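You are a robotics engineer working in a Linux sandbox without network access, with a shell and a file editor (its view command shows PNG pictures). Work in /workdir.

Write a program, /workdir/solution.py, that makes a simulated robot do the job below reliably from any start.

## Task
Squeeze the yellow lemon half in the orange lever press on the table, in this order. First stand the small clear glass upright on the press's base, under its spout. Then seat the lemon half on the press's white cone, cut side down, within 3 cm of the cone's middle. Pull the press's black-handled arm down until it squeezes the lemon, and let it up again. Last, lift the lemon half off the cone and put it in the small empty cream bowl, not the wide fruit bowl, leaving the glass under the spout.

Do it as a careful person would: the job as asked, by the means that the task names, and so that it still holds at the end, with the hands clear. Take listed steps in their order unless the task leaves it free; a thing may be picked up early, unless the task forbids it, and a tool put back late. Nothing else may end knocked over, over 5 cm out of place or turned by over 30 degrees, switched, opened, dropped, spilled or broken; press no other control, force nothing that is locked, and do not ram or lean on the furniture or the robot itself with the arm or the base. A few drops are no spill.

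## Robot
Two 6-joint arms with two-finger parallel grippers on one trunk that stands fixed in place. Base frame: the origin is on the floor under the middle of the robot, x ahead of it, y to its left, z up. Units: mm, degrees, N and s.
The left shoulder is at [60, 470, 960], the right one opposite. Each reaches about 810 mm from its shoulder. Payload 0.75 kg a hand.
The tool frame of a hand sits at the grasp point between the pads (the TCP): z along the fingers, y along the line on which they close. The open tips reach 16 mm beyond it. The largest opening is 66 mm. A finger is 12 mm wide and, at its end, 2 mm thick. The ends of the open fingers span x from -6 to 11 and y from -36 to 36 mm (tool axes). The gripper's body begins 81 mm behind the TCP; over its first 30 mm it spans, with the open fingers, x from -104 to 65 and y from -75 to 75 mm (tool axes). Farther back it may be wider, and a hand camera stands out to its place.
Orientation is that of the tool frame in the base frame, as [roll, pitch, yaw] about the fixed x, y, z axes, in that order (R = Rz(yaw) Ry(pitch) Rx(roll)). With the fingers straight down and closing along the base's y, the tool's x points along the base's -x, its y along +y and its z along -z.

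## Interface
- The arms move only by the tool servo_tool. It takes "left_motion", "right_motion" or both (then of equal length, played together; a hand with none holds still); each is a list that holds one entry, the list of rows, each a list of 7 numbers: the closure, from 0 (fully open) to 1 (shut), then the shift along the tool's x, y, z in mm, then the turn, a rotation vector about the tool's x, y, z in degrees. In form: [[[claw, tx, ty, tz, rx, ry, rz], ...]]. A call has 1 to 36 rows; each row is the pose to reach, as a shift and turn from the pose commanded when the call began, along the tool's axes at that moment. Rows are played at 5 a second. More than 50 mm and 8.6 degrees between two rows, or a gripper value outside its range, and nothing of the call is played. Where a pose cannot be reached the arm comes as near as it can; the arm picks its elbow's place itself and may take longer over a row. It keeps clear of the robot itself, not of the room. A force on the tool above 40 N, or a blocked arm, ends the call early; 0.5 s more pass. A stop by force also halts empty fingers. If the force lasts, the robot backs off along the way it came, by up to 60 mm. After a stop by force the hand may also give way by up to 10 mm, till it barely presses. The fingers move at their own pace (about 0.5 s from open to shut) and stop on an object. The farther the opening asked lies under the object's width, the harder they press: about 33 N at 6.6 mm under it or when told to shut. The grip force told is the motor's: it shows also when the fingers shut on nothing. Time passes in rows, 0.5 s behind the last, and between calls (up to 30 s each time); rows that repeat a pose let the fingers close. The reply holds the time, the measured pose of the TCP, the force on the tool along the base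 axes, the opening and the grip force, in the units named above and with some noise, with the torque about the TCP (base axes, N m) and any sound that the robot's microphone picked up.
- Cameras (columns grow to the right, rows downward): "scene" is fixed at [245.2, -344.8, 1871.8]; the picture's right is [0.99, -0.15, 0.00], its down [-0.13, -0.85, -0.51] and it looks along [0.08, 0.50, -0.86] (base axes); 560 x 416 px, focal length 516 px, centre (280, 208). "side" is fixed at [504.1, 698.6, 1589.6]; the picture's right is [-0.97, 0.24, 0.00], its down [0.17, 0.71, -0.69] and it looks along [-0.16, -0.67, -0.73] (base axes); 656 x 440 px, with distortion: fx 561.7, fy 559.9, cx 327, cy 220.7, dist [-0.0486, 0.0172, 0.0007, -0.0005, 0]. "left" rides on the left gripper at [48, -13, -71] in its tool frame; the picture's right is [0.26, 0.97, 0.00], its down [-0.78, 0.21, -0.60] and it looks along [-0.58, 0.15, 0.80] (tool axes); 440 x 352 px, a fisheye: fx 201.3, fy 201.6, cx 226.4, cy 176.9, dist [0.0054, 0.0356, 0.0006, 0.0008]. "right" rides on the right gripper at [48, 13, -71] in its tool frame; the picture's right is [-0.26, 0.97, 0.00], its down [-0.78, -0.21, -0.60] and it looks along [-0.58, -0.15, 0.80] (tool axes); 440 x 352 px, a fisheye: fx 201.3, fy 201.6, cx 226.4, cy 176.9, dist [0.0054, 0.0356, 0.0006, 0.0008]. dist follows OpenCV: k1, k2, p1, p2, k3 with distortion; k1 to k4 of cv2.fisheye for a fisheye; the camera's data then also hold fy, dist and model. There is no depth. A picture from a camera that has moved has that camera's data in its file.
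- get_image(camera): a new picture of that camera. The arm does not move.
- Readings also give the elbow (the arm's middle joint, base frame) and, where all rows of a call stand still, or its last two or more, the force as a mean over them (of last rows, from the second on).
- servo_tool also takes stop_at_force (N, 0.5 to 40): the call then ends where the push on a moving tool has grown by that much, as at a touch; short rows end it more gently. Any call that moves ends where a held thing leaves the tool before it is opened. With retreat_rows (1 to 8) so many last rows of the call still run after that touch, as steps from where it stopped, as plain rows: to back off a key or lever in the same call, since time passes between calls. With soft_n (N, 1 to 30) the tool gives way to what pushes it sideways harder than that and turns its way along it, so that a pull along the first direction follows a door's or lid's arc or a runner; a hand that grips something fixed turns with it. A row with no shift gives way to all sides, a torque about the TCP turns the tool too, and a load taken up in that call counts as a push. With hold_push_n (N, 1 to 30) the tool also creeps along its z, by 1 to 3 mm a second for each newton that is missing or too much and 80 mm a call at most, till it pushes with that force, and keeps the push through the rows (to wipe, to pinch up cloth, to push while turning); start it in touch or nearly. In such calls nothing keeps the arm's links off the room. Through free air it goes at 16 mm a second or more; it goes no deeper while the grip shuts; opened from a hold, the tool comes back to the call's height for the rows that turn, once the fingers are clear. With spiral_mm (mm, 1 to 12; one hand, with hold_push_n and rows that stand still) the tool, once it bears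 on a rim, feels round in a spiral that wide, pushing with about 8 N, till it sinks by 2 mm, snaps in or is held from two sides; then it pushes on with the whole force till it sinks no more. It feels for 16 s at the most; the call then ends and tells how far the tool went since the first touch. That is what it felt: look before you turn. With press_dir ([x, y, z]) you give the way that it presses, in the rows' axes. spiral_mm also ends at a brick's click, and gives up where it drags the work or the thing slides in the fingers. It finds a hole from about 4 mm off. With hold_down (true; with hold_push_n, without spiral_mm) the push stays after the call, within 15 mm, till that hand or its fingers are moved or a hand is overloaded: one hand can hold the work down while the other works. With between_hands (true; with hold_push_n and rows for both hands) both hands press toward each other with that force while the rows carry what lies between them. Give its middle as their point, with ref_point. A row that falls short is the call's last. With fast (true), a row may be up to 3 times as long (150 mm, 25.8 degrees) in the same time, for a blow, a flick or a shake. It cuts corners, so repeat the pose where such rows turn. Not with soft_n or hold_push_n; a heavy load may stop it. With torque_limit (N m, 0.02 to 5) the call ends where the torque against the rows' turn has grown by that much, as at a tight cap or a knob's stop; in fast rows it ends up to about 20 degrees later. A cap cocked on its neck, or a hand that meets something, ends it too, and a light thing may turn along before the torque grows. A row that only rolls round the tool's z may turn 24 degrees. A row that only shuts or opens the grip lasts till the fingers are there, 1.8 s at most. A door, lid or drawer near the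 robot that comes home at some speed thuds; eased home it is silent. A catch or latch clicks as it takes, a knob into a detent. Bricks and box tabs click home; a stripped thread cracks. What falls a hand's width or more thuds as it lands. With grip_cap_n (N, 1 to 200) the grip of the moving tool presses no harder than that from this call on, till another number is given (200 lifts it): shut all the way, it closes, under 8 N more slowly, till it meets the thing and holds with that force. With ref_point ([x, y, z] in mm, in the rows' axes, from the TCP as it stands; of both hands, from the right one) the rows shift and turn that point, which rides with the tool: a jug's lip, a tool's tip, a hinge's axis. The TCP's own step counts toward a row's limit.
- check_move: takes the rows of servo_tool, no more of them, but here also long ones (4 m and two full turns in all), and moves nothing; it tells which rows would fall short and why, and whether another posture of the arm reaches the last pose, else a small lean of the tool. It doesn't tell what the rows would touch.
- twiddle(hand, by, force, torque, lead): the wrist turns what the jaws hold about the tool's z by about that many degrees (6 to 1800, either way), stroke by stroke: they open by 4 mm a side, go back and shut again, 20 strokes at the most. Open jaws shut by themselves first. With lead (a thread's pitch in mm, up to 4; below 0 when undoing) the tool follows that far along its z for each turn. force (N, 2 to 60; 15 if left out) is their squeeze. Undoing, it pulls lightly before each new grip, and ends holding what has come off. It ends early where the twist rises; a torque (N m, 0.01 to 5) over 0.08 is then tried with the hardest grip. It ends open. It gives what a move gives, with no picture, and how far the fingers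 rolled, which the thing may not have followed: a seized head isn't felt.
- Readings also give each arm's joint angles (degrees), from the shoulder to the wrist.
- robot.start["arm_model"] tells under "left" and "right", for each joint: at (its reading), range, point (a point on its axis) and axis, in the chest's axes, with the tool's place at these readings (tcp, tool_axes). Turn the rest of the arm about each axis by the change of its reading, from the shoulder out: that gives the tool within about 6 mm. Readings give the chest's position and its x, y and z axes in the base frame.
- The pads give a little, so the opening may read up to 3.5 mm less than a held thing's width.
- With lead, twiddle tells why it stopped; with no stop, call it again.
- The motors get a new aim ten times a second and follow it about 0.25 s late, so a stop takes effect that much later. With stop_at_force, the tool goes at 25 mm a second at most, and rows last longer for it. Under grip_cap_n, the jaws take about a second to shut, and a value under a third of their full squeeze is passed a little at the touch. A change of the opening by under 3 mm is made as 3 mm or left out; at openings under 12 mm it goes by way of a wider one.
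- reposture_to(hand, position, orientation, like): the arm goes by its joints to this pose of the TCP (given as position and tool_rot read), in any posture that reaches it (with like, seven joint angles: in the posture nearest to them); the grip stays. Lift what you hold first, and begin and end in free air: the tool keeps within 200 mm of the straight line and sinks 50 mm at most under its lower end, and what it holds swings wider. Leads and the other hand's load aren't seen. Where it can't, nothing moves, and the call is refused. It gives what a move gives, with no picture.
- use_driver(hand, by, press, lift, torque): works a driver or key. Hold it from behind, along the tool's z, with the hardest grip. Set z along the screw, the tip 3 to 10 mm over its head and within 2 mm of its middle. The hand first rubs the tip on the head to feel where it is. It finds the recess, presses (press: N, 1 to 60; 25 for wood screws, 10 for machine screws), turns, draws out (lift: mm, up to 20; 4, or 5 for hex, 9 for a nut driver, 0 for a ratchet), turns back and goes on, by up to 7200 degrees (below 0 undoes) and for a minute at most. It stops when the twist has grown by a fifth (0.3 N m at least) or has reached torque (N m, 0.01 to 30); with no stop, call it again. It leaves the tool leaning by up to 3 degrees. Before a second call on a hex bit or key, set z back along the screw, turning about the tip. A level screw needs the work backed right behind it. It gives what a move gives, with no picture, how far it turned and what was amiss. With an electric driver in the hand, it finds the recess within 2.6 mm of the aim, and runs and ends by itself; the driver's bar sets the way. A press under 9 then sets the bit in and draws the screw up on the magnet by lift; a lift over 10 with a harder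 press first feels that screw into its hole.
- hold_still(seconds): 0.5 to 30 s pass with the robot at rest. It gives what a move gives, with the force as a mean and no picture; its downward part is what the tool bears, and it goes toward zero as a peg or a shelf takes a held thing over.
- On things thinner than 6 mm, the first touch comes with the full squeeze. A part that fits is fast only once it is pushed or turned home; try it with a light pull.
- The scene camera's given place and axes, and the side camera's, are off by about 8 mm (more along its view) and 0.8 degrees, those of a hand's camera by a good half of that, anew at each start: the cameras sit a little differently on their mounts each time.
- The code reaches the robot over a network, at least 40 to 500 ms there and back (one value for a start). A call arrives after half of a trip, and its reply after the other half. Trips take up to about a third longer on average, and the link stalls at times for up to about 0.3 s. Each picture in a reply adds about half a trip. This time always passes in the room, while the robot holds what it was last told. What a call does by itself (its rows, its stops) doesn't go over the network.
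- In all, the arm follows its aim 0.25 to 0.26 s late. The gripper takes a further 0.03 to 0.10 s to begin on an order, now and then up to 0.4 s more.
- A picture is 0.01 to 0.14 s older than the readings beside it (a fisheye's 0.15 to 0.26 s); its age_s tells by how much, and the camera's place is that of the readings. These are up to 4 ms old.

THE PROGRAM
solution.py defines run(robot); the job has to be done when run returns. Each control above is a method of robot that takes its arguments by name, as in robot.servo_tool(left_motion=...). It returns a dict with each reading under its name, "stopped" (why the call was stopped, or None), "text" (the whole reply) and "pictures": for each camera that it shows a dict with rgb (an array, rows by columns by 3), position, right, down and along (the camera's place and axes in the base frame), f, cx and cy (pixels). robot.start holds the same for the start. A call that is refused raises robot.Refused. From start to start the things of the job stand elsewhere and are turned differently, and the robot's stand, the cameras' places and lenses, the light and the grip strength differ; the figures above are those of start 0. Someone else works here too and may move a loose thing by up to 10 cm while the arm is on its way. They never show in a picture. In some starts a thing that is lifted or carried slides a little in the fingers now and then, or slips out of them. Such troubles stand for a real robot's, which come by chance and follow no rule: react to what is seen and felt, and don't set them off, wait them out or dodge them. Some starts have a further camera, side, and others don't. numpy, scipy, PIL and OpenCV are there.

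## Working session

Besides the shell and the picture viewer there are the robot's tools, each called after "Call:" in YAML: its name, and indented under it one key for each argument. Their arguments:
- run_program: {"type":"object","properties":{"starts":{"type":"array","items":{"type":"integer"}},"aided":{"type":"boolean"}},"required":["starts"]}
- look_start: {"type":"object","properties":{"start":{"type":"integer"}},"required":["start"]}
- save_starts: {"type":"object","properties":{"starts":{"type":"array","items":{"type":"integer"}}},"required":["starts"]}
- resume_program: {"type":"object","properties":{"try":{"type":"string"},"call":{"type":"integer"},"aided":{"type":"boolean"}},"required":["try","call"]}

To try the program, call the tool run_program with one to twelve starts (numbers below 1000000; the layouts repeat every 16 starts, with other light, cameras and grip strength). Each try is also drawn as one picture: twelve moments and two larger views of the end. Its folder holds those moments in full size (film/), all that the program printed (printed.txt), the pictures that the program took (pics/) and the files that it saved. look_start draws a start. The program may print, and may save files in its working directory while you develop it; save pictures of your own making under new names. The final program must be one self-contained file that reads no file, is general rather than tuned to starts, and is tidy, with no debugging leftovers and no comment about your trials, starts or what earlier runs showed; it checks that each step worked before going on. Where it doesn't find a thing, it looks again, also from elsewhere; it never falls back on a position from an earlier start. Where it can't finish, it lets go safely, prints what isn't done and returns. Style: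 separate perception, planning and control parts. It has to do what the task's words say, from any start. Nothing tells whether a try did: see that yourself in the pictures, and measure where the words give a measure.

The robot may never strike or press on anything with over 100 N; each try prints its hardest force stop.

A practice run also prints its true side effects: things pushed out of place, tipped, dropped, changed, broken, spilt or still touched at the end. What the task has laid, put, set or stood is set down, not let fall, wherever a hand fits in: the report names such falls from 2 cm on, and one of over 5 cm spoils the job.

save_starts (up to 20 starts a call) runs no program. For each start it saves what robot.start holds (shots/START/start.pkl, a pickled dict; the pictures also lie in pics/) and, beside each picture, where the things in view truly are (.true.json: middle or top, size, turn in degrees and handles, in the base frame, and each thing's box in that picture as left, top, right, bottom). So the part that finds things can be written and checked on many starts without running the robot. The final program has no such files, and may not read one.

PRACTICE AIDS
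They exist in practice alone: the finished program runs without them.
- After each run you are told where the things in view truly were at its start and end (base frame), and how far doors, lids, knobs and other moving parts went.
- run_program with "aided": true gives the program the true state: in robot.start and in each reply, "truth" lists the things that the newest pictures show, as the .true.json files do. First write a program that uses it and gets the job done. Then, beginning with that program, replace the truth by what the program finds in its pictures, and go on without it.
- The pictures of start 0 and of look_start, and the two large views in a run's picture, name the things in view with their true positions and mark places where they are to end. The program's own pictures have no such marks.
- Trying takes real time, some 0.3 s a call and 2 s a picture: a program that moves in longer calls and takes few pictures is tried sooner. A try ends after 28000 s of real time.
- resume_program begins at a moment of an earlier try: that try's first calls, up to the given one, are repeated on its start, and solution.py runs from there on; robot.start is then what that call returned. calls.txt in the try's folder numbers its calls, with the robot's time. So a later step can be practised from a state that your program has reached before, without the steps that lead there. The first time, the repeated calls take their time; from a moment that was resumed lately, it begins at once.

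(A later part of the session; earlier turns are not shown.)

```bash
cd /workdir; cat src/a_head.py src/b_perc.py
```

```text
"""Squeeze a lemon half in a lever press.

The file has four parts: the shapes of the things, perception, planning and control.
Lengths are in mm and angles in degrees.  The "world" is the base frame, anchored to the press:
whenever a hand's camera sees the press, it tells how far that hand lies from its readings.
"""
import copy
import functools
import itertools
from dataclasses import dataclass, field, replace

import cv2
import numpy as np
from scipy.ndimage import gaussian_filter, gaussian_filter1d, map_coordinates
from scipy.spatial import cKDTree
from scipy.spatial.transform import Rotation

# ======================================================================================
# Shapes and geometry
# ======================================================================================

TABLE_Z = 745.0
UP = np.array([0.0, 0.0, 1.0])
OVERTURN = np.diag([-1.0, 1.0, -1.0])

# The press in its own frame: the origin is on the table under the cone, x points to the post.
PLATE_FRONT, PLATE_BACK, PLATE_SIDE, PLATE_EDGE, PLATE_TOP = -170.4, 71.0, 68.9, 14.3, 15.5
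FUNNEL_RADIUS, FUNNEL_FLOOR, FUNNEL_TOP = 72.0, 152.0, 171.0
DISC_RADIUS, DISC_BOTTOM, DISC_TOP, CONE_TOP = 39.75, 162.6, 167.65, 188.0
BODY_LOW_RADIUS, BODY_HIGH_RADIUS, BAND_RADIUS, BAND_TOP = 59.55, 55.5, 62.6, 149.2
POST_FRONT, POST_BACK, POST_SIDE, POST_TOP = 74.9, 90.0, 15.2, 226.0
STAND = np.array([-117.0, 0.0, PLATE_TOP])
PIVOT = np.array([82.0, 0.0, 231.0])
LEVER_REST, LEVER_ON_LEMON = 17.5, 79.0     # the lever's lean from the vertical
HANDLE_AT, LEVER_LENGTH = 208.0, 241.0
SPOUT_ROOT, SPOUT_TIP = np.array([-65.0, 0.0, 153.0]), np.array([-117.0, 0.0, 143.0])

GLASS_HEIGHT, GLASS_RIM, GLASS_FOOT = 90.5, 32.8, 27.1
GLASS_FLOOR, GLASS_FLOOR_RADIUS = 9.45, 26.9
LEMON_RADIUS, LEMON_HEIGHT, FLESH_RADIUS = 30.6, 36.3, 26.2
RIND_EDGE = 2.85                       # the rind ends this far above what the cut face rests on
LEMON_SQUASH = 1.2                      # how much narrower it is in the grip
LEMON_MIDDLE = 13.3 * UP                # its centre of mass
BOWL_RADIUS, BOWL_HEIGHT, BOWL_FLOOR = 59.7, 50.7, 7.5
BOWL_WALL = np.array([[0, 7.5], [27, 7.5], [43, 13.5], [51, 24], [55.5, 36], [57.5, 48.5]])   # radius, height

FULL_OPENING = 66.0
TIP_REACH = 16.0


def unit(vector):
    return vector / np.linalg.norm(vector, axis=-1, keepdims=True)


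def turn(rotation_vector):
    """Rotation matrix of a rotation vector in degrees."""
    return cv2.Rodrigues(np.radians(np.asarray(rotation_vector, float)))[0]


def turn_vector(matrix):
    return np.degrees(cv2.Rodrigues(matrix)[0].ravel())


def turn_onto(direction):
    """The shortest rotation that takes UP to direction; if that points down, after a half turn about y."""
    if direction[2] < 0:
        return turn_onto(-direction) @ OVERTURN
    axis = np.cross(UP, direction)
    return turn(axis * np.degrees(np.arctan2(np.linalg.norm(axis), direction[2])) / (np.linalg.norm(axis) + 1e-12))


def heading(azimuth):
    return np.array([np.cos(np.radians(azimuth)), np.sin(np.radians(azimuth)), 0.0])


def azimuth_of(vector):
    return np.degrees(np.arctan2(vector[1], vector[0]))


@dataclass
class Pose:
    position: np.ndarray
    axes: np.ndarray = field(default_factory=lambda: np.eye(3))

    def outward(self, points):
        """From this frame to its parent."""
        return np.asarray(points, float) @ self.axes.T + self.position

    def inward(self, points):
        return (np.asarray(points, float) - self.position) @ self.axes

    def then(self, other):
        return Pose(self.outward(other.position), self.axes @ other.axes)

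    def inverse(self):
        return Pose(-self.position @ self.axes, self.axes.T)

    def shifted(self, shift):
        return Pose(self.position + shift, self.axes)

    def nudged(self, nudge):
        """Shifted by nudge[:3] and turned about its own origin by nudge[3:], in parent axes."""
        return Pose(self.position + nudge[:3], turn(nudge[3:6]) @ self.axes)

    def drawn_back(self, distance):
        return self.shifted(-distance * self.axes[:, 2])

    def distance(self, other):
        return np.linalg.norm(self.position - other.position)

    @property
    def lean(self):
        """The angle between this frame's z and the vertical."""
        return np.degrees(np.arccos(np.clip(self.axes[2, 2], -1, 1)))

    @property
    def overturned(self):
        return self.axes[2, 2] < 0

    def nudge_to(self, other):
        return np.r_[other.position - self.position, turn_vector(other.axes @ self.axes.T)]

    def steps_to(self, other, shift, swing):
        """The way to other, counted in steps of that shift or that swing, whichever are more."""
        nudge = self.nudge_to(other)
        return max(np.linalg.norm(nudge[:3]) / shift, np.linalg.norm(nudge[3:]) / swing)


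class Kinematics:
    """Joint angles: waist, rise of the upper arm, bend of the elbow, and roll, pitch and twist of the wrist."""

    LOW = np.array([-150.0, 11.0, 20.0, -166.0, 12.0, -168.0])
    HIGH = np.array([150.0, 160.0, 150.0, 166.0, 120.0, 168.0])
    MARGIN_WEIGHTS = np.array([1.0, 2.0, 0.7, 0.7, 1.0, 0.7])
    TOOL_IN_HAND = np.array([[0.0, 0.0, 1.0], [0.0, 1.0, 0.0], [-1.0, 0.0, 0.0]])

    def __init__(self, model, chest):
        points = np.array(model["point"], float)
        self.shoulder = points[1] + chest
        self.upper = np.linalg.norm(points[3] - points[1])
        self.fore = np.linalg.norm(points[5] - points[3])
        self.hand = np.linalg.norm(model["tcp"] - points[5])

    @staticmethod
    def _forearm_axes(joints):
        return turn([0, 0, joints[0]]) @ turn([0, joints[2] - joints[1], 0])

    def elbow(self, joints):
        rise = np.radians(joints[1])
        return self.shoulder + self.upper * (np.cos(rise) * heading(joints[0]) + np.sin(rise) * UP)

    def pose(self, joints):
        forearm = self._forearm_axes(joints)
        hand = forearm @ turn([joints[3], 0, 0]) @ turn([0, joints[4], 0]) @ turn([joints[5], 0, 0])
        return Pose(self.elbow(joints) + self.fore * forearm[:, 0] + self.hand * hand[:, 0], hand @ self.TOOL_IN_HAND)

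    def joints(self, pose):
        """The posture with the elbow up and the wrist pitched forward; stretched out if pose is too far."""
        reach = pose.position - self.hand * pose.axes[:, 2] - self.shoulder
        cosine = (reach @ reach - self.upper ** 2 - self.fore ** 2) / (2 * self.upper * self.fore)
        bend = np.arccos(np.clip(cosine, -1, 1))
        rise = (np.arctan2(reach[2], np.hypot(reach[0], reach[1]))
                + np.arctan2(self.fore * np.sin(bend), self.upper + self.fore * np.cos(bend)))
        arm = [azimuth_of(reach), np.degrees(rise), np.degrees(bend)]
        wrist = self._forearm_axes(arm).T @ pose.axes @ self.TOOL_IN_HAND.T
        return np.r_[arm, np.degrees([np.arctan2(wrist[1, 0], -wrist[2, 0]), np.arccos(np.clip(wrist[0, 0], -1, 1)),
                                      np.arctan2(wrist[0, 1], wrist[0, 2])])]

    def margin(self, path):
        """How far a path of postures stays from the limits; below zero it cannot be followed."""
        path = np.atleast_2d(path)
        if len(path) > 1 and np.abs(np.diff(path, axis=0)).max() > 90:
            return -1.0
        return np.min(np.minimum(path - self.LOW, self.HIGH - path) * self.MARGIN_WEIGHTS)


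# ======================================================================================
# Perception: cameras, outlines and fitting
# ======================================================================================

ORANGE, WHITE, YELLOW, GREY, DARK = range(5)


class Camera:
    """A picture together with the lens and the pose that it was taken with."""

    def __init__(self, picture):
        self.rgb = np.asarray(picture["rgb"]).astype(np.float32)
        left, _, right = np.linalg.svd(np.array([picture[k] for k in ("right", "down", "along")], float).T)
        self.pose = Pose(np.array(picture["position"], float), left @ right)
        self.focal = np.array([picture["f"], picture.get("fy", picture["f"])], float)
        self.centre = np.array([picture["cx"], picture["cy"]], float)
        self.fisheye = picture.get("model") == "fisheye"
        self.dist = np.r_[np.asarray(picture.get("dist", []), float), np.zeros(5)]
        red, green, blue = np.moveaxis(self.rgb, 2, 0)
        self.channels = np.stack([red - green, 0.5 * blue, 0.7 * (2 * green - red - blue),
                                  300 * (1 - (red - blue) / (red + blue + 20)), -self.rgb.max(2)])
        self.lit = cv2.blur(self.rgb.max(2), (3, 3)) > 24

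    def at(self, pose):
        moved = copy.copy(self)
        moved.pose = pose
        return moved

    def project(self, points):
        x, y, z = np.moveaxis(self.pose.inward(points), -1, 0)
        k = self.dist
        if self.fisheye:
            radius = np.hypot(x, y) + 1e-9
            angle = np.minimum(np.arctan2(radius, z), 1.6)
            scale = angle * np.polyval([k[3], k[2], k[1], k[0], 1.0], angle ** 2) / radius
            x, y = x * scale, y * scale
        else:
            x, y = np.clip(x / np.maximum(z, 1.0), -1.5, 1.5), np.clip(y / np.maximum(z, 1.0), -1.5, 1.5)
            square = x * x + y * y
            scale = np.polyval([k[4], k[1], k[0], 1.0], square)
            x, y = (x * scale + 2 * k[2] * x * y + k[3] * (square + 2 * x * x),
                    y * scale + 2 * k[3] * x * y + k[2] * (square + 2 * y * y))
        return np.stack([x, y], -1) * self.focal + self.centre

    def frames(self, pixels, margin=4):
        """Which pixels lie in the picture, and in the image circle of a fisheye."""
        height, width = self.lit.shape
        inside = np.all((pixels > margin) & (pixels < [width - 1 - margin, height - 1 - margin]), -1)
        if self.fisheye:
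            inside &= np.linalg.norm((pixels - self.centre) / self.focal, axis=-1) < 1.08
        return inside

    def look_up(self, image, pixels):
        rows = np.clip(np.rint(pixels[..., 1]).astype(int), 0, image.shape[0] - 1)
        columns = np.clip(np.rint(pixels[..., 0]).astype(int), 0, image.shape[1] - 1)
        return image[rows, columns]


@dataclass
class Outline:
    """Samples of a thing's visible edges; each sample's channel is higher inside than outside."""
    points: np.ndarray
    tangents: np.ndarray
    outwards: np.ndarray
    channels: np.ndarray
    shown: np.ndarray

    @staticmethod
    def join(parts):
        return Outline(*(np.concatenate([getattr(part, name) for part in parts])
                         for name in ("points", "tangents", "outwards", "channels", "shown")))

    def placed(self, pose):
        return Outline(pose.outward(self.points), self.tangents @ pose.axes.T,
                       self.outwards @ pose.axes.T, self.channels, self.shown.copy())


def straight_edge(start, end, count, outward, channel, shown=True):
    along = unit(np.subtract(end, start, dtype=float))
    return Outline(np.linspace(start, end, count), np.tile(along, (count, 1)),
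                   np.tile(np.asarray(outward, float), (count, 1)), np.full(count, channel), np.full(count, shown))


def round_edge(radius, height, count, channel):
    radial = heading_ring(count)
    return Outline(radius * radial + height * UP, np.cross(UP, radial), radial,
                   np.full(count, channel), np.full(count, True))


def heading_ring(count):
    angles = np.arange(count) * 2 * np.pi / count
    return np.c_[np.cos(angles), np.sin(angles), np.zeros(count)]


def cone_flanks(low, high, eye, count, channel):
    """The two silhouette lines of an upright cone between the circles (radius, height)."""
    radius = low[0] + (high[0] - low[0]) * (eye[2] - low[1]) / (high[1] - low[1])
    ratio = radius / (np.hypot(eye[0], eye[1]) + 1e-6)
    spread = np.degrees(np.arccos(np.clip(ratio, -1, 1)))
    sides = [heading(azimuth_of(eye) + sign * spread) for sign in (-1, 1)]
    return [straight_edge(low[0] * side + low[1] * UP, high[0] * side + high[1] * UP, count, side, channel,
                          abs(ratio) < 0.9) for side in sides]


def facing(outline, eye):
    """Positive where an edge's outward side is turned to the eye."""
    return np.sum(outline.outwards * unit(eye - outline.points), 1)


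def press_outline(eye):
    """The press in its own frame, seen from eye."""
    top, side = PLATE_EDGE, PLATE_SIDE
    plate = Outline.join([
        straight_edge([PLATE_FRONT, 8 - side, top], [PLATE_FRONT, side - 8, top], 16, [-1, 0, 0], ORANGE),
        straight_edge([PLATE_FRONT + 8, -side, top], [PLATE_BACK - 8, -side, top], 22, [0, -1, 0], ORANGE),
        straight_edge([PLATE_FRONT + 8, side, top], [PLATE_BACK - 8, side, top], 22, [0, 1, 0], ORANGE)])
    plate.shown = np.sum(plate.outwards * (eye - plate.points), 1) < 0.35 * (eye[2] - top)

    body = Outline.join(cone_flanks((BODY_LOW_RADIUS, 30.0), (BODY_HIGH_RADIUS, 120.0), eye, 10, ORANGE))
    behind = body.points + (body.points - eye) * ((body.points[:, 2] - top) / np.maximum(
        eye[2] - body.points[:, 2], 1.0))[:, None]
    body.shown &= (np.abs(behind[:, 1]) > side) | (behind[:, 0] > PLATE_BACK)

    distance = np.hypot(eye[0], eye[1])
    band = round_edge(BAND_RADIUS, BAND_TOP, 40, ORANGE)
    band.shown = ((band.outwards @ eye > 0.5 * distance) & (np.abs(band.points[:, 1]) > 14)
                  & (eye[2] - BAND_TOP < 1.2 * (distance - 66)))
    band.outwards[:] = UP

    post = []
    for sign in (-1, 1):
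        x = POST_BACK if sign * eye[1] > POST_SIDE else POST_FRONT
        outward = [1 if x == POST_BACK else -1 if -sign * eye[1] > POST_SIDE else 0, sign, 0]
        post.append(straight_edge([x, sign * POST_SIDE, 180], [x, sign * POST_SIDE, POST_TOP - 7], 8, outward, ORANGE))

    rest = Outline.join([plate, body, band] + post)
    rest.shown &= ~behind_press(rest.points, eye)
    return Outline.join([rest, disc_outline(eye, 48)])


def disc_outline(eye, count=96):
    """The white disc under the cone, in the press's frame: its far top edge and its near bottom edge."""
    disc = round_edge(DISC_RADIUS, DISC_TOP, count, WHITE)
    disc.points[facing(disc, eye) > 0, 2] = DISC_BOTTOM
    distance = np.hypot(eye[0], eye[1]) + 1e-6
    slope = (eye[2] - DISC_TOP) / distance
    disc.shown = (slope > 0.2) & ((disc.outwards @ eye > -0.3 * distance) | (slope > 0.7))
    return disc


def behind_press(points, eye):
    """Which points (in the press's frame) its round body hides from eye."""
    ray = points[:, None] + np.linspace(0.01, 0.9, 40)[None, :, None] * (eye - points)[:, None]
    radius = np.interp(ray[..., 2], [14, 15, 125, 151, FUNNEL_TOP, FUNNEL_TOP + 1, CONE_TOP],
                       [0, 54, 54, 61, 71, 22, 0])
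    return np.any(np.hypot(ray[..., 0], ray[..., 1]) < radius, 1)


def glass_outline(eye):
    """The flanks, the far rim and the pale inner floor, which shows better than the foot."""
    floor, rim = round_edge(GLASS_FLOOR_RADIUS, GLASS_FLOOR, 32, GREY), round_edge(GLASS_RIM, GLASS_HEIGHT, 28, GREY)
    rim.shown = facing(rim, eye) < 0.05
    flanks = cone_flanks((GLASS_FOOT - 1, 12.0), (GLASS_RIM - 1, GLASS_HEIGHT), eye, 14, GREY)
    return Outline.join(flanks + [floor, rim])


def lemon_outline(eye, squash=0.0, count=60):
    """Half an ellipsoid standing on its cut face; a grip narrows it by squash along its y."""
    size, eye = np.array([LEMON_RADIUS, LEMON_RADIUS - squash / 2, LEMON_HEIGHT - RIND_EDGE]), eye - RIND_EDGE * UP
    distance = np.linalg.norm(eye / size)
    toward = eye / size / distance
    across = unit(np.cross(toward, UP) + 1e-9)
    angles = np.arange(count)[:, None] * 2 * np.pi / count
    radial = across * np.cos(angles) + np.cross(across, toward) * np.sin(angles)
    normals = toward / distance + np.sqrt(max(1 - distance ** -2, 0.0)) * radial
    dome = Outline(normals * size, np.cross(toward, radial), normals, np.full(count, YELLOW), normals[:, 2] > 0.05)
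    cut = round_edge(1.0, 0.0, count, YELLOW)
    cut.points *= size
    flesh = round_edge(FLESH_RADIUS, -0.6, count // 2, WHITE)
    flesh.outwards *= -1
    flesh.shown[:] = unit(eye)[2] < -0.45
    if unit(eye)[2] < -0.25:        # the cut face shows, with its ring of pith
        cut.channels[:] = WHITE
    else:
        cut.shown = facing(cut, eye) > 0.08
        cut.outwards = np.tile(-UP, (count, 1)) if eye[2] < 30 else cut.outwards - UP
    return Outline.join([dome, cut, flesh]).placed(Pose(RIND_EDGE * UP))


def bowl_outline(eye):
    rim = round_edge(BOWL_RADIUS, BOWL_HEIGHT, 48, WHITE)
    rim.shown = facing(rim, eye) < 0.35
    return rim


def finger_outline(opening):
    """The edges of both fingertips in the tool's frame."""
    edges = []
    for sign in (-1, 1):
        mirror, gap = np.array([1.0, sign, 1.0]), np.array([0.0, opening / 2, 0.0])
        for start, end, count, outward in (([5.0, 0, 16], [-2.0, 0, 16], 5, [0, 0, 1]),
                                           ([-4.0, 0, 13.6], [-6.2, 0, -8], 10, [-1, -1, 0]),
                                           ([7.5, 2.3, 12.9], [11.5, 19.5, -15], 12, [1, 1, 1])):
            edges.append(straight_edge((start + gap) * mirror, (end + gap) * mirror, count, outward * mirror, DARK))
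    return Outline.join(edges)


def behind_fingers(points, eye, opening):
    """Which points (in the tool's frame) the fingers hide from eye."""
    length = np.linalg.norm(points - eye, axis=1)[:, None]
    steps = np.minimum(np.arange(20.0, 125.0, 3.0), length)
    x, y, z = np.moveaxis(eye + steps[..., None] * unit(points - eye)[:, None], -1, 0)
    back, out = TIP_REACH + 1.5 - z, np.abs(y) - opening / 2
    return np.any((back > 0) & (out > -1.5) & (out < np.minimum(3 + 0.62 * back, 40))
                  & (x > -6 - 0.15 * back) & (x < 9 + 0.2 * back), 1)


def behind_lemon(points, eye):
    """Which points (in the lemon's frame) it hides from eye, with a little to spare."""
    rays = unit(points - eye)
    along = (rays @ -eye)[:, None] + np.linspace(-36, 36, 19)
    spots = eye + np.minimum(along, np.linalg.norm(points - eye, axis=1)[:, None])[..., None] * rays[:, None]
    size = np.array([LEMON_RADIUS, LEMON_RADIUS, LEMON_HEIGHT]) + 3
    return np.any((spots[..., 2] > -1) & (np.linalg.norm(spots / size, axis=-1) < 1), 1)


@dataclass
class Fit:
    values: np.ndarray          # the fitted unknowns
    covariance: np.ndarray
    shown: np.ndarray           # per sample: should be visible
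    matched: np.ndarray         # per sample: lies on an edge of the picture
    score: float

    @property
    def share(self):
        return self.matched.sum() / max(self.shown.sum(), 1)

    def agrees(self, least, share):
        return self.matched.sum() >= least and self.share >= share


class EdgeFitter:
    """Finds the unknowns that lay a model's outline on the edges of a picture.

    scene(values) gives the camera and the outline; the unknowns are expected near zero, within spread.
    hidden(camera, outline) marks samples that other things cover.
    """

    def __init__(self, scene, spread, hidden=None):
        self.scene, self.prior, self.hidden = scene, np.asarray(spread, float), hidden

    def _linearise(self, values):
        camera, outline = self.scene(values)
        pixels = camera.project(outline.points)
        along = camera.project(outline.points + outline.tangents) - pixels
        normals = unit(np.c_[-along[:, 1], along[:, 0]] + 1e-9)
        normals *= np.sign(np.sum(normals * (camera.project(outline.points + outline.outwards) - pixels), 1))[:, None]
        shown = outline.shown & camera.frames(pixels)
        if self.hidden is not None:
            shown &= ~self.hidden(camera, outline)
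        slopes = []
        for step in 0.05 * np.eye(len(values)):
            moved_camera, moved_outline = self.scene(values + step)
            slopes.append((moved_camera.project(moved_outline.points) - pixels) / 0.05)
        return camera, outline.channels, pixels, normals, shown, np.stack(slopes, -1)

    def _guesses(self, count, tries):
        """The most promising, distinct starting values out of many drawn from the prior."""
        camera, channels, pixels, normals, shown, slopes = self._linearise(np.zeros(len(self.prior)))
        if shown.sum() < 6:
            return []
        channels, pixels, normals, slopes = channels[shown], pixels[shown], normals[shown], slopes[shown]
        down, right = np.gradient(gaussian_filter(camera.channels, (0, 2.2, 2.2)), axis=(1, 2))
        draws = np.random.default_rng(0).normal(size=(tries, len(self.prior))) * np.linspace(0, 1.5, tries)[:, None] ** 0.5
        moves = np.einsum("nij,kj->kni", slopes, draws * self.prior)
        rows = np.clip(np.rint(pixels[:, 1] + moves[..., 1]).astype(int), 0, down.shape[1] - 1)
        columns = np.clip(np.rint(pixels[:, 0] + moves[..., 0]).astype(int), 0, down.shape[2] - 1)
        drop = -(right[channels, rows, columns] * normals[:, 0] + down[channels, rows, columns] * normals[:, 1])
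        drop[(channels == GREY) & ~camera.lit[rows, columns]] = 0
        merit = np.clip(drop, -2, 6).sum(1) - np.sum(draws ** 2, 1)
        guesses = []
        while len(guesses) < count and np.isfinite(merit.max()):
            best = merit.argmax()
            guesses.append(draws[best] * self.prior)
            merit[np.abs(np.sum((moves - moves[best]) * normals, 2)).mean(1) < 2.5] = -np.inf
        return guesses

    @staticmethod
    def _edges(camera, channels, pixels, normals, reach, exact):
        """How far along its normal each sample finds an edge, and whether it finds one.

        A sample's own channel tells its edge from others; all colours together place it more exactly.
        """
        offsets = np.arange(-reach - 2, reach + 2.1, 0.5)
        line = pixels[:, None] + offsets[None, :, None] * normals[:, None]
        sideways = np.c_[-normals[:, 1], normals[:, 0]][:, None]

        def fall(images, layers):
            layers = np.broadcast_to(layers, line.shape[:2])
            profile = np.mean([map_coordinates(images, [layers, spot[..., 1], spot[..., 0]], order=1, mode="nearest")
                               for spot in (line - 1.3 * sideways, line, line + 1.3 * sideways)], 0)
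            return -2 * gaussian_filter1d(profile, 1.6, axis=1, order=1)
        if exact:
            drop = np.linalg.norm([fall(np.moveaxis(camera.rgb, 2, 0), k) for k in range(3)], axis=0)
        else:
            drop = fall(camera.channels, channels[:, None])
        peaks = (drop[:, 4:-4] >= drop[:, 3:-5]) & (drop[:, 4:-4] >= drop[:, 5:-3])
        nearness = np.exp(-0.5 * (offsets[4:-4] / reach) ** 2)
        best = np.argmax(peaks * np.sqrt(np.maximum(drop[:, 4:-4], 0)) * nearness, 1) + 4
        before, peak, after = (drop[np.arange(len(best)), best + k] for k in (-1, 0, 1))
        offset = offsets[best] + 0.5 * np.clip(0.5 * (before - after) / (before - 2 * peak + after - 1e-6), -1, 1)
        found = (peak > (8 if exact else 4)) & (peak >= before) & (peak >= after)
        inner = camera.look_up(camera.lit, pixels + (offset - 2)[:, None] * normals)
        return offset, found & (inner | (channels == DARK))

    def refine(self, values, exact=False):
        for reach in (2.5, 2.0, 1.5) if exact else (7.0, 4.5, 3.0, 2.0, 2.0):
            camera, channels, pixels, normals, shown, slopes = self._linearise(values)
            offset, found = self._edges(camera, channels, pixels, normals, reach, exact)
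            design = np.einsum("ni,nij->nj", normals, slopes)
            noise = np.where(channels == GREY, 2.0, 1.0)
            step = np.zeros(len(values))
            for _ in range(5):
                miss = (offset - design @ step) / noise
                weight = (shown & found) / (1 + (miss / (0.3 * reach)) ** 2) / noise ** 2
                information = design.T @ (weight[:, None] * design) + np.diag(self.prior ** -2)
                step = np.linalg.solve(information, design.T @ (weight * offset) - values / self.prior ** 2)
            values = values + step
        matched = shown & found & (np.abs(offset - design @ step) < 0.5 + 0.6 * noise)
        score = matched.sum() - 0.5 * (shown & ~matched).sum() - 0.5 * np.sum((values / self.prior) ** 2)
        return Fit(values, np.linalg.inv(information), shown, matched, score)

    def solve(self, guesses=3, tries=2500):
        starts = [np.zeros(len(self.prior))] + self._guesses(guesses, tries)
        return max((self.refine(values) for values in starts), key=lambda fit: fit.score)


def outline_at(shape, pose, camera):
    """The outline of a shape that stands at pose, as the camera sees it."""
    return shape(pose.inward(camera.pose.position)).placed(pose)
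```

```bash
cd /workdir; cat src/c_survey.py src/d_track.py
```

```text
# ======================================================================================
# Perception: finding the things in a whole picture
# ======================================================================================

class Survey:
    """Searches one picture for the things, on level grids laid over the robot's reach."""

    CELL = 3.0
    XS, YS = np.arange(150.0, 900.0, CELL), np.arange(-650.0, 850.0, CELL)

    def __init__(self, camera, hidden=None):
        self.camera, self.hidden = camera, hidden
        self.grid = np.stack(np.meshgrid(self.XS, self.YS, indexing="ij"), -1)
        colour, seen = self._level(0.0)
        red, green, blue = np.moveaxis(colour, 2, 0)
        saturation = (red - blue) / (red + blue + 20)
        warm = seen & (red > 45) & (saturation > 0.33) & (red - green > 0.35 * (red - blue)) & (green > blue)
        count, labels, stats, _ = cv2.connectedComponentsWithStats(self._opened(warm, 9).astype(np.uint8))
        self.table = self.bare = np.zeros(seen.shape, bool)
        self.wood = np.array([140.0, 85.0, 40.0])
        if count > 1:
            areas = stats[1:, cv2.CC_STAT_AREA]
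            self.bare = np.isin(labels, 1 + np.flatnonzero(areas > 0.2 * areas.max()))
            self.wood = np.median(colour[self.bare], 0)
            top = self._opened(self.bare & (saturation > 0.75 * np.median(saturation[self.bare])), 15)
            hull = cv2.convexHull(np.argwhere(top if top.any() else self.bare)[:, ::-1].astype(np.int32))
            self.table = cv2.fillConvexPoly(np.zeros(seen.shape, np.uint8), hull, 1).astype(bool)

    def _level(self, height):
        """The picture as it falls on the level plane at height above the table."""
        points = np.concatenate([self.grid, np.full(self.grid.shape[:2] + (1,), TABLE_Z + height)], -1)
        pixels = self.camera.project(points).astype(np.float32)
        seen = self.camera.frames(pixels, 1) & (self.camera.pose.inward(points)[..., 2] > 0)
        colour = cv2.remap(self.camera.rgb, pixels[..., 0], pixels[..., 1], cv2.INTER_LINEAR)
        return cv2.GaussianBlur(colour, (0, 0), 0.7), seen

    def _kernel(self, outer, inner=0.0):
        reach = int(outer / self.CELL)
        radius = np.hypot(*np.mgrid[-reach:reach + 1, -reach:reach + 1]) * self.CELL
        return ((radius <= outer) & (radius >= inner)).astype(np.uint8)

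    def _opened(self, mask, radius):
        return cv2.morphologyEx(mask.astype(np.uint8), cv2.MORPH_OPEN, self._kernel(radius)).astype(bool)

    def _share(self, mask, outer, inner=0.0):
        kernel = self._kernel(outer, inner).astype(np.float32)
        return cv2.filter2D(mask.astype(np.float32), -1, kernel / kernel.sum(), borderType=cv2.BORDER_CONSTANT)

    def _read(self, grid, places):
        cells = np.rint((places[..., :2] - self.grid[0, 0]) / self.CELL).astype(int)
        return grid[tuple(np.clip(cells, 0, np.array(grid.shape) - 1).T)]

    def _peaks(self, merit, least, count=3):
        """Places on or right beside the table where merit peaks, the best first."""
        merit = np.where(self._share(self.table, 30) > 0.15, cv2.GaussianBlur(merit, (0, 0), 1.0), -1.0)
        places = []
        while len(places) < count and merit.max() > least:
            place = self.grid[np.unravel_index(merit.argmax(), merit.shape)]
            places.append(Pose(np.r_[place, TABLE_Z]))
            merit[np.linalg.norm(self.grid - place, axis=-1) < 45] = -1.0
        return places

    def _pale(self, height):
        colour, seen = self._level(height)
        red, green, blue = np.moveaxis(colour, 2, 0)
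        return seen & (green > 0.8 * red) & (blue > 0.45 * red) & (green < 1.12 * red) & (green > 0.9 * self.wood[1])

    def _orange(self, height):
        colour, seen = self._level(height)
        return seen & (colour[..., 0] - colour[..., 1] > 1.45 * (self.wood[0] - self.wood[1]))

    def _fitted(self, shape, pose, spread):
        """The pose of an upright thing, slid and turned until its outline fits the picture."""
        def moved(values):
            return pose.nudged(np.r_[values[:2], 0, 0, 0, values[2]])
        fit = EdgeFitter(lambda values: (self.camera, outline_at(shape, moved(values), self.camera)),
                         spread, self.hidden).solve(guesses=1, tries=400)
        return moved(fit.values), fit

    def press(self):
        """The white cone in its dark funnel, with the orange plate on one side."""
        pale = self._pale(DISC_TOP)
        bright = self._level(DISC_TOP)[0][..., 2]
        merit = self._share(pale, 36) * np.clip(1 - self._share(bright, 58, 46) / (self._share(bright, 36) + 1), 0, 1)
        plate = self._share(self._orange(PLATE_TOP), 45)
        best = None
        for place in self._peaks(merit, 0.15):
            cover = self._read(plate, place.position + STAND[0] * heading_ring(90))
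            yaw = 4.0 * gaussian_filter1d(cover, 2, mode="wrap").argmax()
            for lean in (-12, 0, 12):
                pose, fit = self._fitted(press_outline, Pose(place.position, turn((yaw + lean) * UP)), [5, 5, 8])
                if fit.agrees(35, 0.4) and (best is None or fit.score > best[0]):
                    best = fit.score, pose

    def lemons(self, height=0.0):
        """Round, evenly yellow patches of the lemon's size; height is that of what it lies on."""
        colour, seen = self._level(height + LEMON_HEIGHT / 3)
        red, green, blue = np.moveaxis(colour, 2, 0)
        yellow = seen & (green > 0.76 * red) & (green < 1.12 * red) & (blue < 0.5 * green) & (green > 45)
        merit = self._share(yellow, 27) - self._share(yellow, 54, 42)
        return [place.shifted(height * UP) for place in self._peaks(merit, 0.35)]

    def bowls(self):
        """Pale discs of the small bowl's size; the fruit bowl is pale beyond that size too."""
        pale = self._pale(BOWL_HEIGHT)
        merit = self._share(pale, 56, 34) - self._share(pale, 82, 68)
        fits = [self._fitted(bowl_outline, place, [6, 6, 0.01]) for place in self._peaks(merit, 0.45)]
        return [Pose(pose.position) for pose, fit in fits if fit.agrees(18, 1.27 - self._read(merit, pose.position))]

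    def glasses(self):
        """Places where the wood's colour is veiled in grey over a glass's height, the likeliest first."""
        wood = (self.wood[0] - self.wood[2]) / (self.wood[0] + self.wood[2] + 20)
        inside, around = [], []
        for height, radius in ((5, 22), (45, 26), (85, 30)):
            colour, seen = self._level(height)
            red, green, blue = np.moveaxis(colour, 2, 0)
            saturation = (red - blue) / (red + blue + 20) / wood
            brightness = green / self.wood[1]
            veiled = (seen & (saturation > 0.2) & (red - green > 0.4 * (red - blue)) & (red - green < 0.8 * (red - blue))
                      & (brightness > 0.35) & (brightness < 1.45))
            veil = veiled * np.clip((0.9 - saturation) / 0.15, 0, 1)
            inside.append(self._share(veil, radius))
            around.append(self._share(veil, 70, 52))
        merit = (np.mean(inside, 0) - np.mean(around, 0)) * (self._share(self.table, 40) > 0.8)
        likelihood, found = merit + 0.5 * self._share(self.bare, 100, 60), []
        for place in self._peaks(merit, 0.25, 5):
            pose, fit = self._fitted(glass_outline, place, [5, 5, 0.01])
            found.append((self._read(likelihood, place.position) + fit.share, Pose(pose.position)))
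        return [place for _, place in sorted(found, key=lambda entry: -entry[0])[:3]]

    def clutter(self):
        """Places a little above the table where something paler or cooler than its wood shows."""
        colour, seen = self._level(20.0)
        red, green, blue = np.moveaxis(colour, 2, 0)
        weights = cv2.GaussianBlur(self.bare.astype(np.float32), (0, 0), 15) + 0.02
        wood = (cv2.GaussianBlur(colour * self.bare[..., None], (0, 0), 15) + 0.02 * self.wood) / weights[..., None]
        paler = blue > wood[..., 2] + 0.28 * self.wood[0]
        cooler = (red - green < 0.38 * (red - blue)) & (colour.max(2) > 50)
        other = (seen & self.table & (paler | cooler)).astype(np.uint8)
        other = self._opened(cv2.morphologyEx(other, cv2.MORPH_CLOSE, self._kernel(9)), 9)
        places = self.grid[::3, ::3][other[::3, ::3]]
        return np.c_[places, np.full(len(places), TABLE_Z + 20)]

    def free_spots(self):
        """Places with a hand's width of bare wood around them."""
        free = self._share(self.bare, 48) > 0.98
        return [Pose(np.r_[place, TABLE_Z]) for place in self.grid[::8, ::8][free[::8, ::8]]]

    def candidates(self, name):
        return {"glass": self.glasses, "lemon": self.lemons, "bowl": self.bowls}[name]()


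# ======================================================================================
# Perception: what a hand's camera tells
# ======================================================================================

class HandEye:
    """How a hand's camera sits on it, and where the hand truly is at given readings.

    Each joint reads a little wrong, which explains most of the difference.  A nudge of the whole hand takes up
    the rest, and drifts as the arm moves.  A Kalman filter learns both from the views of the press.
    """

    SPREAD = np.array([14.0, 14.0, 3.0, 0.4, 0.4, 0.4, 1.4, 0.5, 0.5, 2.0, 2.0, 2.0])
    DRIFT_AT_REST, DRIFT_ON_A_WAY = np.repeat([0.9, 0.2], 3), np.repeat([2.5, 0.45], 3)

    def __init__(self, kinematics, read, picture):
        self.kinematics = kinematics
        self.given_mount = read.inverse().then(Camera(picture).pose)
        self.mount_shifts = []
        self.forget()

    def forget(self):
        self.nudge, self.offsets = np.zeros(6), np.zeros(6)
        self.covariance, self.fixed_at = np.diag(self.SPREAD ** 2), None

    @property
    def mount(self):
        return self.given_mount.shifted(np.median(self.mount_shifts or [np.zeros(3)], 0))

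    def pose(self, joints):
        return self.kinematics.pose(joints + self.offsets).nudged(self.nudge)

    def joints(self, pose):
        return self.kinematics.joints(pose.nudged(-self.nudge)) - self.offsets

    def _expected(self, joints):
        """How the true pose depends on the nudge and the offsets, and their covariance after the last way."""
        pose, covariance = self.pose(joints), self.covariance.copy()
        slopes = np.c_[np.eye(6), np.transpose([pose.nudge_to(self.pose(joints + step)) for step in np.eye(6)])]
        way = 0.0 if self.fixed_at is None else min(self.pose(self.fixed_at).steps_to(pose, 150, 30), 1.0)
        covariance[:6, :6] += np.diag(self.DRIFT_AT_REST ** 2 + way * self.DRIFT_ON_A_WAY ** 2)
        return slopes, covariance

    def doubt(self, joints):
        """The covariance of the hand's true pose."""
        slopes, covariance = self._expected(joints)
        return slopes @ covariance @ slopes.T

    def learn(self, joints, seen, seen_doubt):
        """Takes in the true pose that a view has shown."""
        (slopes, covariance), doubt = self._expected(joints), self.doubt(joints)
        gain = covariance @ slopes.T @ np.linalg.inv(doubt)
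        self.offsets = self.offsets + gain[6:] @ self.pose(joints).nudge_to(seen)
        self.nudge = self.kinematics.pose(joints + self.offsets).nudge_to(seen)
        self.covariance, self.fixed_at = covariance - gain @ (doubt - seen_doubt) @ gain.T, joints


class HandView:
    """One picture of a hand's camera.  Making it updates what is known of the hand's mount and errors.

    lemon is where the lemon is expected in the tool's frame, or None; it may hide other things.
    """

    SHAPES = {"glass": glass_outline, "lemon": lemon_outline, "bowl": bowl_outline}
    SHARES = {"glass": (0.44, 0.55), "lemon": (0.55, 0.78), "bowl": (0.55, 0.7)}    # of an outline: enough, and sure

    def __init__(self, eye, picture, opening, press, lemon):
        self.eye, self.opening, self.press, self.lemon = eye, opening, press, lemon
        self.picture = Camera(picture)
        self.read = self.picture.pose.then(eye.given_mount.inverse())
        self.joints = eye.kinematics.joints(self.read)
        if opening > FULL_OPENING - 2 and (lemon is None or np.linalg.norm(lemon.position) > 70):
            self._fit_fingers()
        self.sees_press = self._fit_press()

    @property
    def tool(self):
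        return self.eye.pose(self.joints)

    @property
    def camera(self):
        return self.picture.at(self.tool.then(self.eye.mount))

    def _hider(self, press=False, lemon=False):
        """Tells which samples the fingers hide and, if asked, the press and the lemon."""
        mount = self.eye.mount

        def hidden(camera, outline):
            points = mount.outward(camera.pose.inward(outline.points))
            covered = behind_fingers(points, mount.position, self.opening)
            if lemon and self.lemon is not None:
                covered |= behind_lemon(self.lemon.inward(points), self.lemon.inward(mount.position))
            if press:
                covered |= behind_press(self.press.inward(outline.points), self.press.inward(camera.pose.position))
            return covered
        return hidden

    def _fit_fingers(self):
        fingers = finger_outline(self.opening)
        fit = EdgeFitter(lambda shift: (self.picture.at(self.eye.given_mount.shifted(shift)), fingers),
                         [5, 3, 5]).solve(tries=600)
        if fit.agrees(38, 0.7):
            self.eye.mount_shifts.append(fit.values)

    def _fit_press(self):
        tool, mount, root = self.tool, self.eye.mount, np.linalg.cholesky(self.eye.doubt(self.joints))

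        def scene(values):
            camera = self.picture.at(tool.nudged(root @ values).then(mount))
            return camera, outline_at(press_outline, self.press, camera)
        fitter = EdgeFitter(scene, np.ones(6), self._hider(lemon=True))
        fit = fitter.solve(guesses=4, tries=4000)
        if not fit.agrees(40 if self.eye.fixed_at is None else 16, 0.55):
            return False
        fit = fitter.refine(fit.values, exact=True)
        self.eye.learn(self.joints, tool.nudged(root @ fit.values), root @ fit.covariance @ root.T)
        return True

    def locate(self, name, place, spread, strict=False):
        """Where an upright thing near place stands, as this hand has to reach for it; None if it is not there."""
        camera, shape = self.camera, self.SHAPES[name]
        height_spread = 1.5 if self.sees_press else np.sqrt(self.eye.doubt(self.joints)[2, 2])
        fitter = EdgeFitter(lambda shift: (camera, outline_at(shape, place.shifted(shift), camera)),
                            [spread, spread, height_spread], self._hider(press=True, lemon=name != "lemon"))
        fit = fitter.solve()
        if not fit.agrees(30 if strict else 14, self.SHARES[name][strict]):
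            return None
        if name != "glass":
            fit = fitter.refine(fit.values, exact=True)
        self.eye.nudge[2] -= fit.values[2]
        return place.shifted(fit.values * [1, 1, 0])

    def search(self, name, place):
        """Like locate, but also farther away, for a thing that has been moved, and for a lemon on its dome."""
        def around(spot, spread):
            if name != "lemon":
                return self.locate(name, spot, spread)
            on_dome = Pose(spot.position + LEMON_HEIGHT * UP, OVERTURN)
            return (self.locate(name, spot, spread, strict=True) or self.lemon_pose([on_dome], spread, 12.0)
                    or self.locate(name, spot, spread))
        found = around(place, 10.0)
        if found is None:
            for candidate in Survey(self.camera, self._hider(lemon=name != "lemon")).candidates(name):
                if found is None and candidate.distance(place) < 150:
                    found = around(candidate, 12.0)
        return found

    def lemon_pose(self, guesses, shift=3.0, lean=6.0):
        """The place and lean of the lemon, starting from the guess that fits best; None if none does."""
        camera, spin = self.camera, turn((azimuth_of(self.tool.axes[:, 1]) - 90) * UP)
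        shape = functools.partial(lemon_outline, squash=LEMON_SQUASH * (self.opening < 2 * LEMON_RADIUS))

        def moved(guess, values):
            middle = Pose(guess.outward(LEMON_MIDDLE), turn_onto(guess.axes[:, 2]) @ spin)
            return middle.then(Pose(values[:3], turn([*values[3:], 0]))).then(Pose(-LEMON_MIDDLE))

        def attempt(guess):
            fitter = EdgeFitter(lambda values: (camera, outline_at(shape, moved(guess, values), camera)),
                                [shift] * 3 + [lean] * 2, self._hider(press=True))
            return fitter.solve(guesses=2, tries=1000), fitter, guess
        fit, fitter, guess = max(map(attempt, guesses), key=lambda result: result[0].score)
        if not fit.agrees(20, 0.6):
            return None
        pose = moved(guess, fitter.refine(fit.values, exact=True).values)
        return Pose(pose.position, turn_onto(pose.axes[:, 2]))

    def lemon_on_press(self):
        """The lemon on the cone, or leaning in the funnel on whichever side; None if it is on neither."""
        seated = self.lemon_pose([Pose(self.press.outward(CONE_TOP * UP))], lean=3.0)
        if seated is not None:
            return seated
        return self.lemon_pose([Pose(self.press.position + radius * outward + height * UP,
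                                     turn(38 * np.cross(UP, outward)))
                                for radius, height in ((32, 171), (14, 182)) for outward in heading_ring(12)], 6.0, 9.0)

    def cone_top(self):
        """The top of the cone by its white disc alone, which is the most exact from close by; None if it is hidden."""
        camera = self.camera
        fit = EdgeFitter(lambda shift: (camera, outline_at(disc_outline, self.press.shifted(shift), camera)),
                         [1.5] * 3, self._hider(lemon=True)).refine(np.zeros(3), exact=True)
        return self.press.outward(CONE_TOP * UP) + fit.values if fit.agrees(25, 0.55) else None
```

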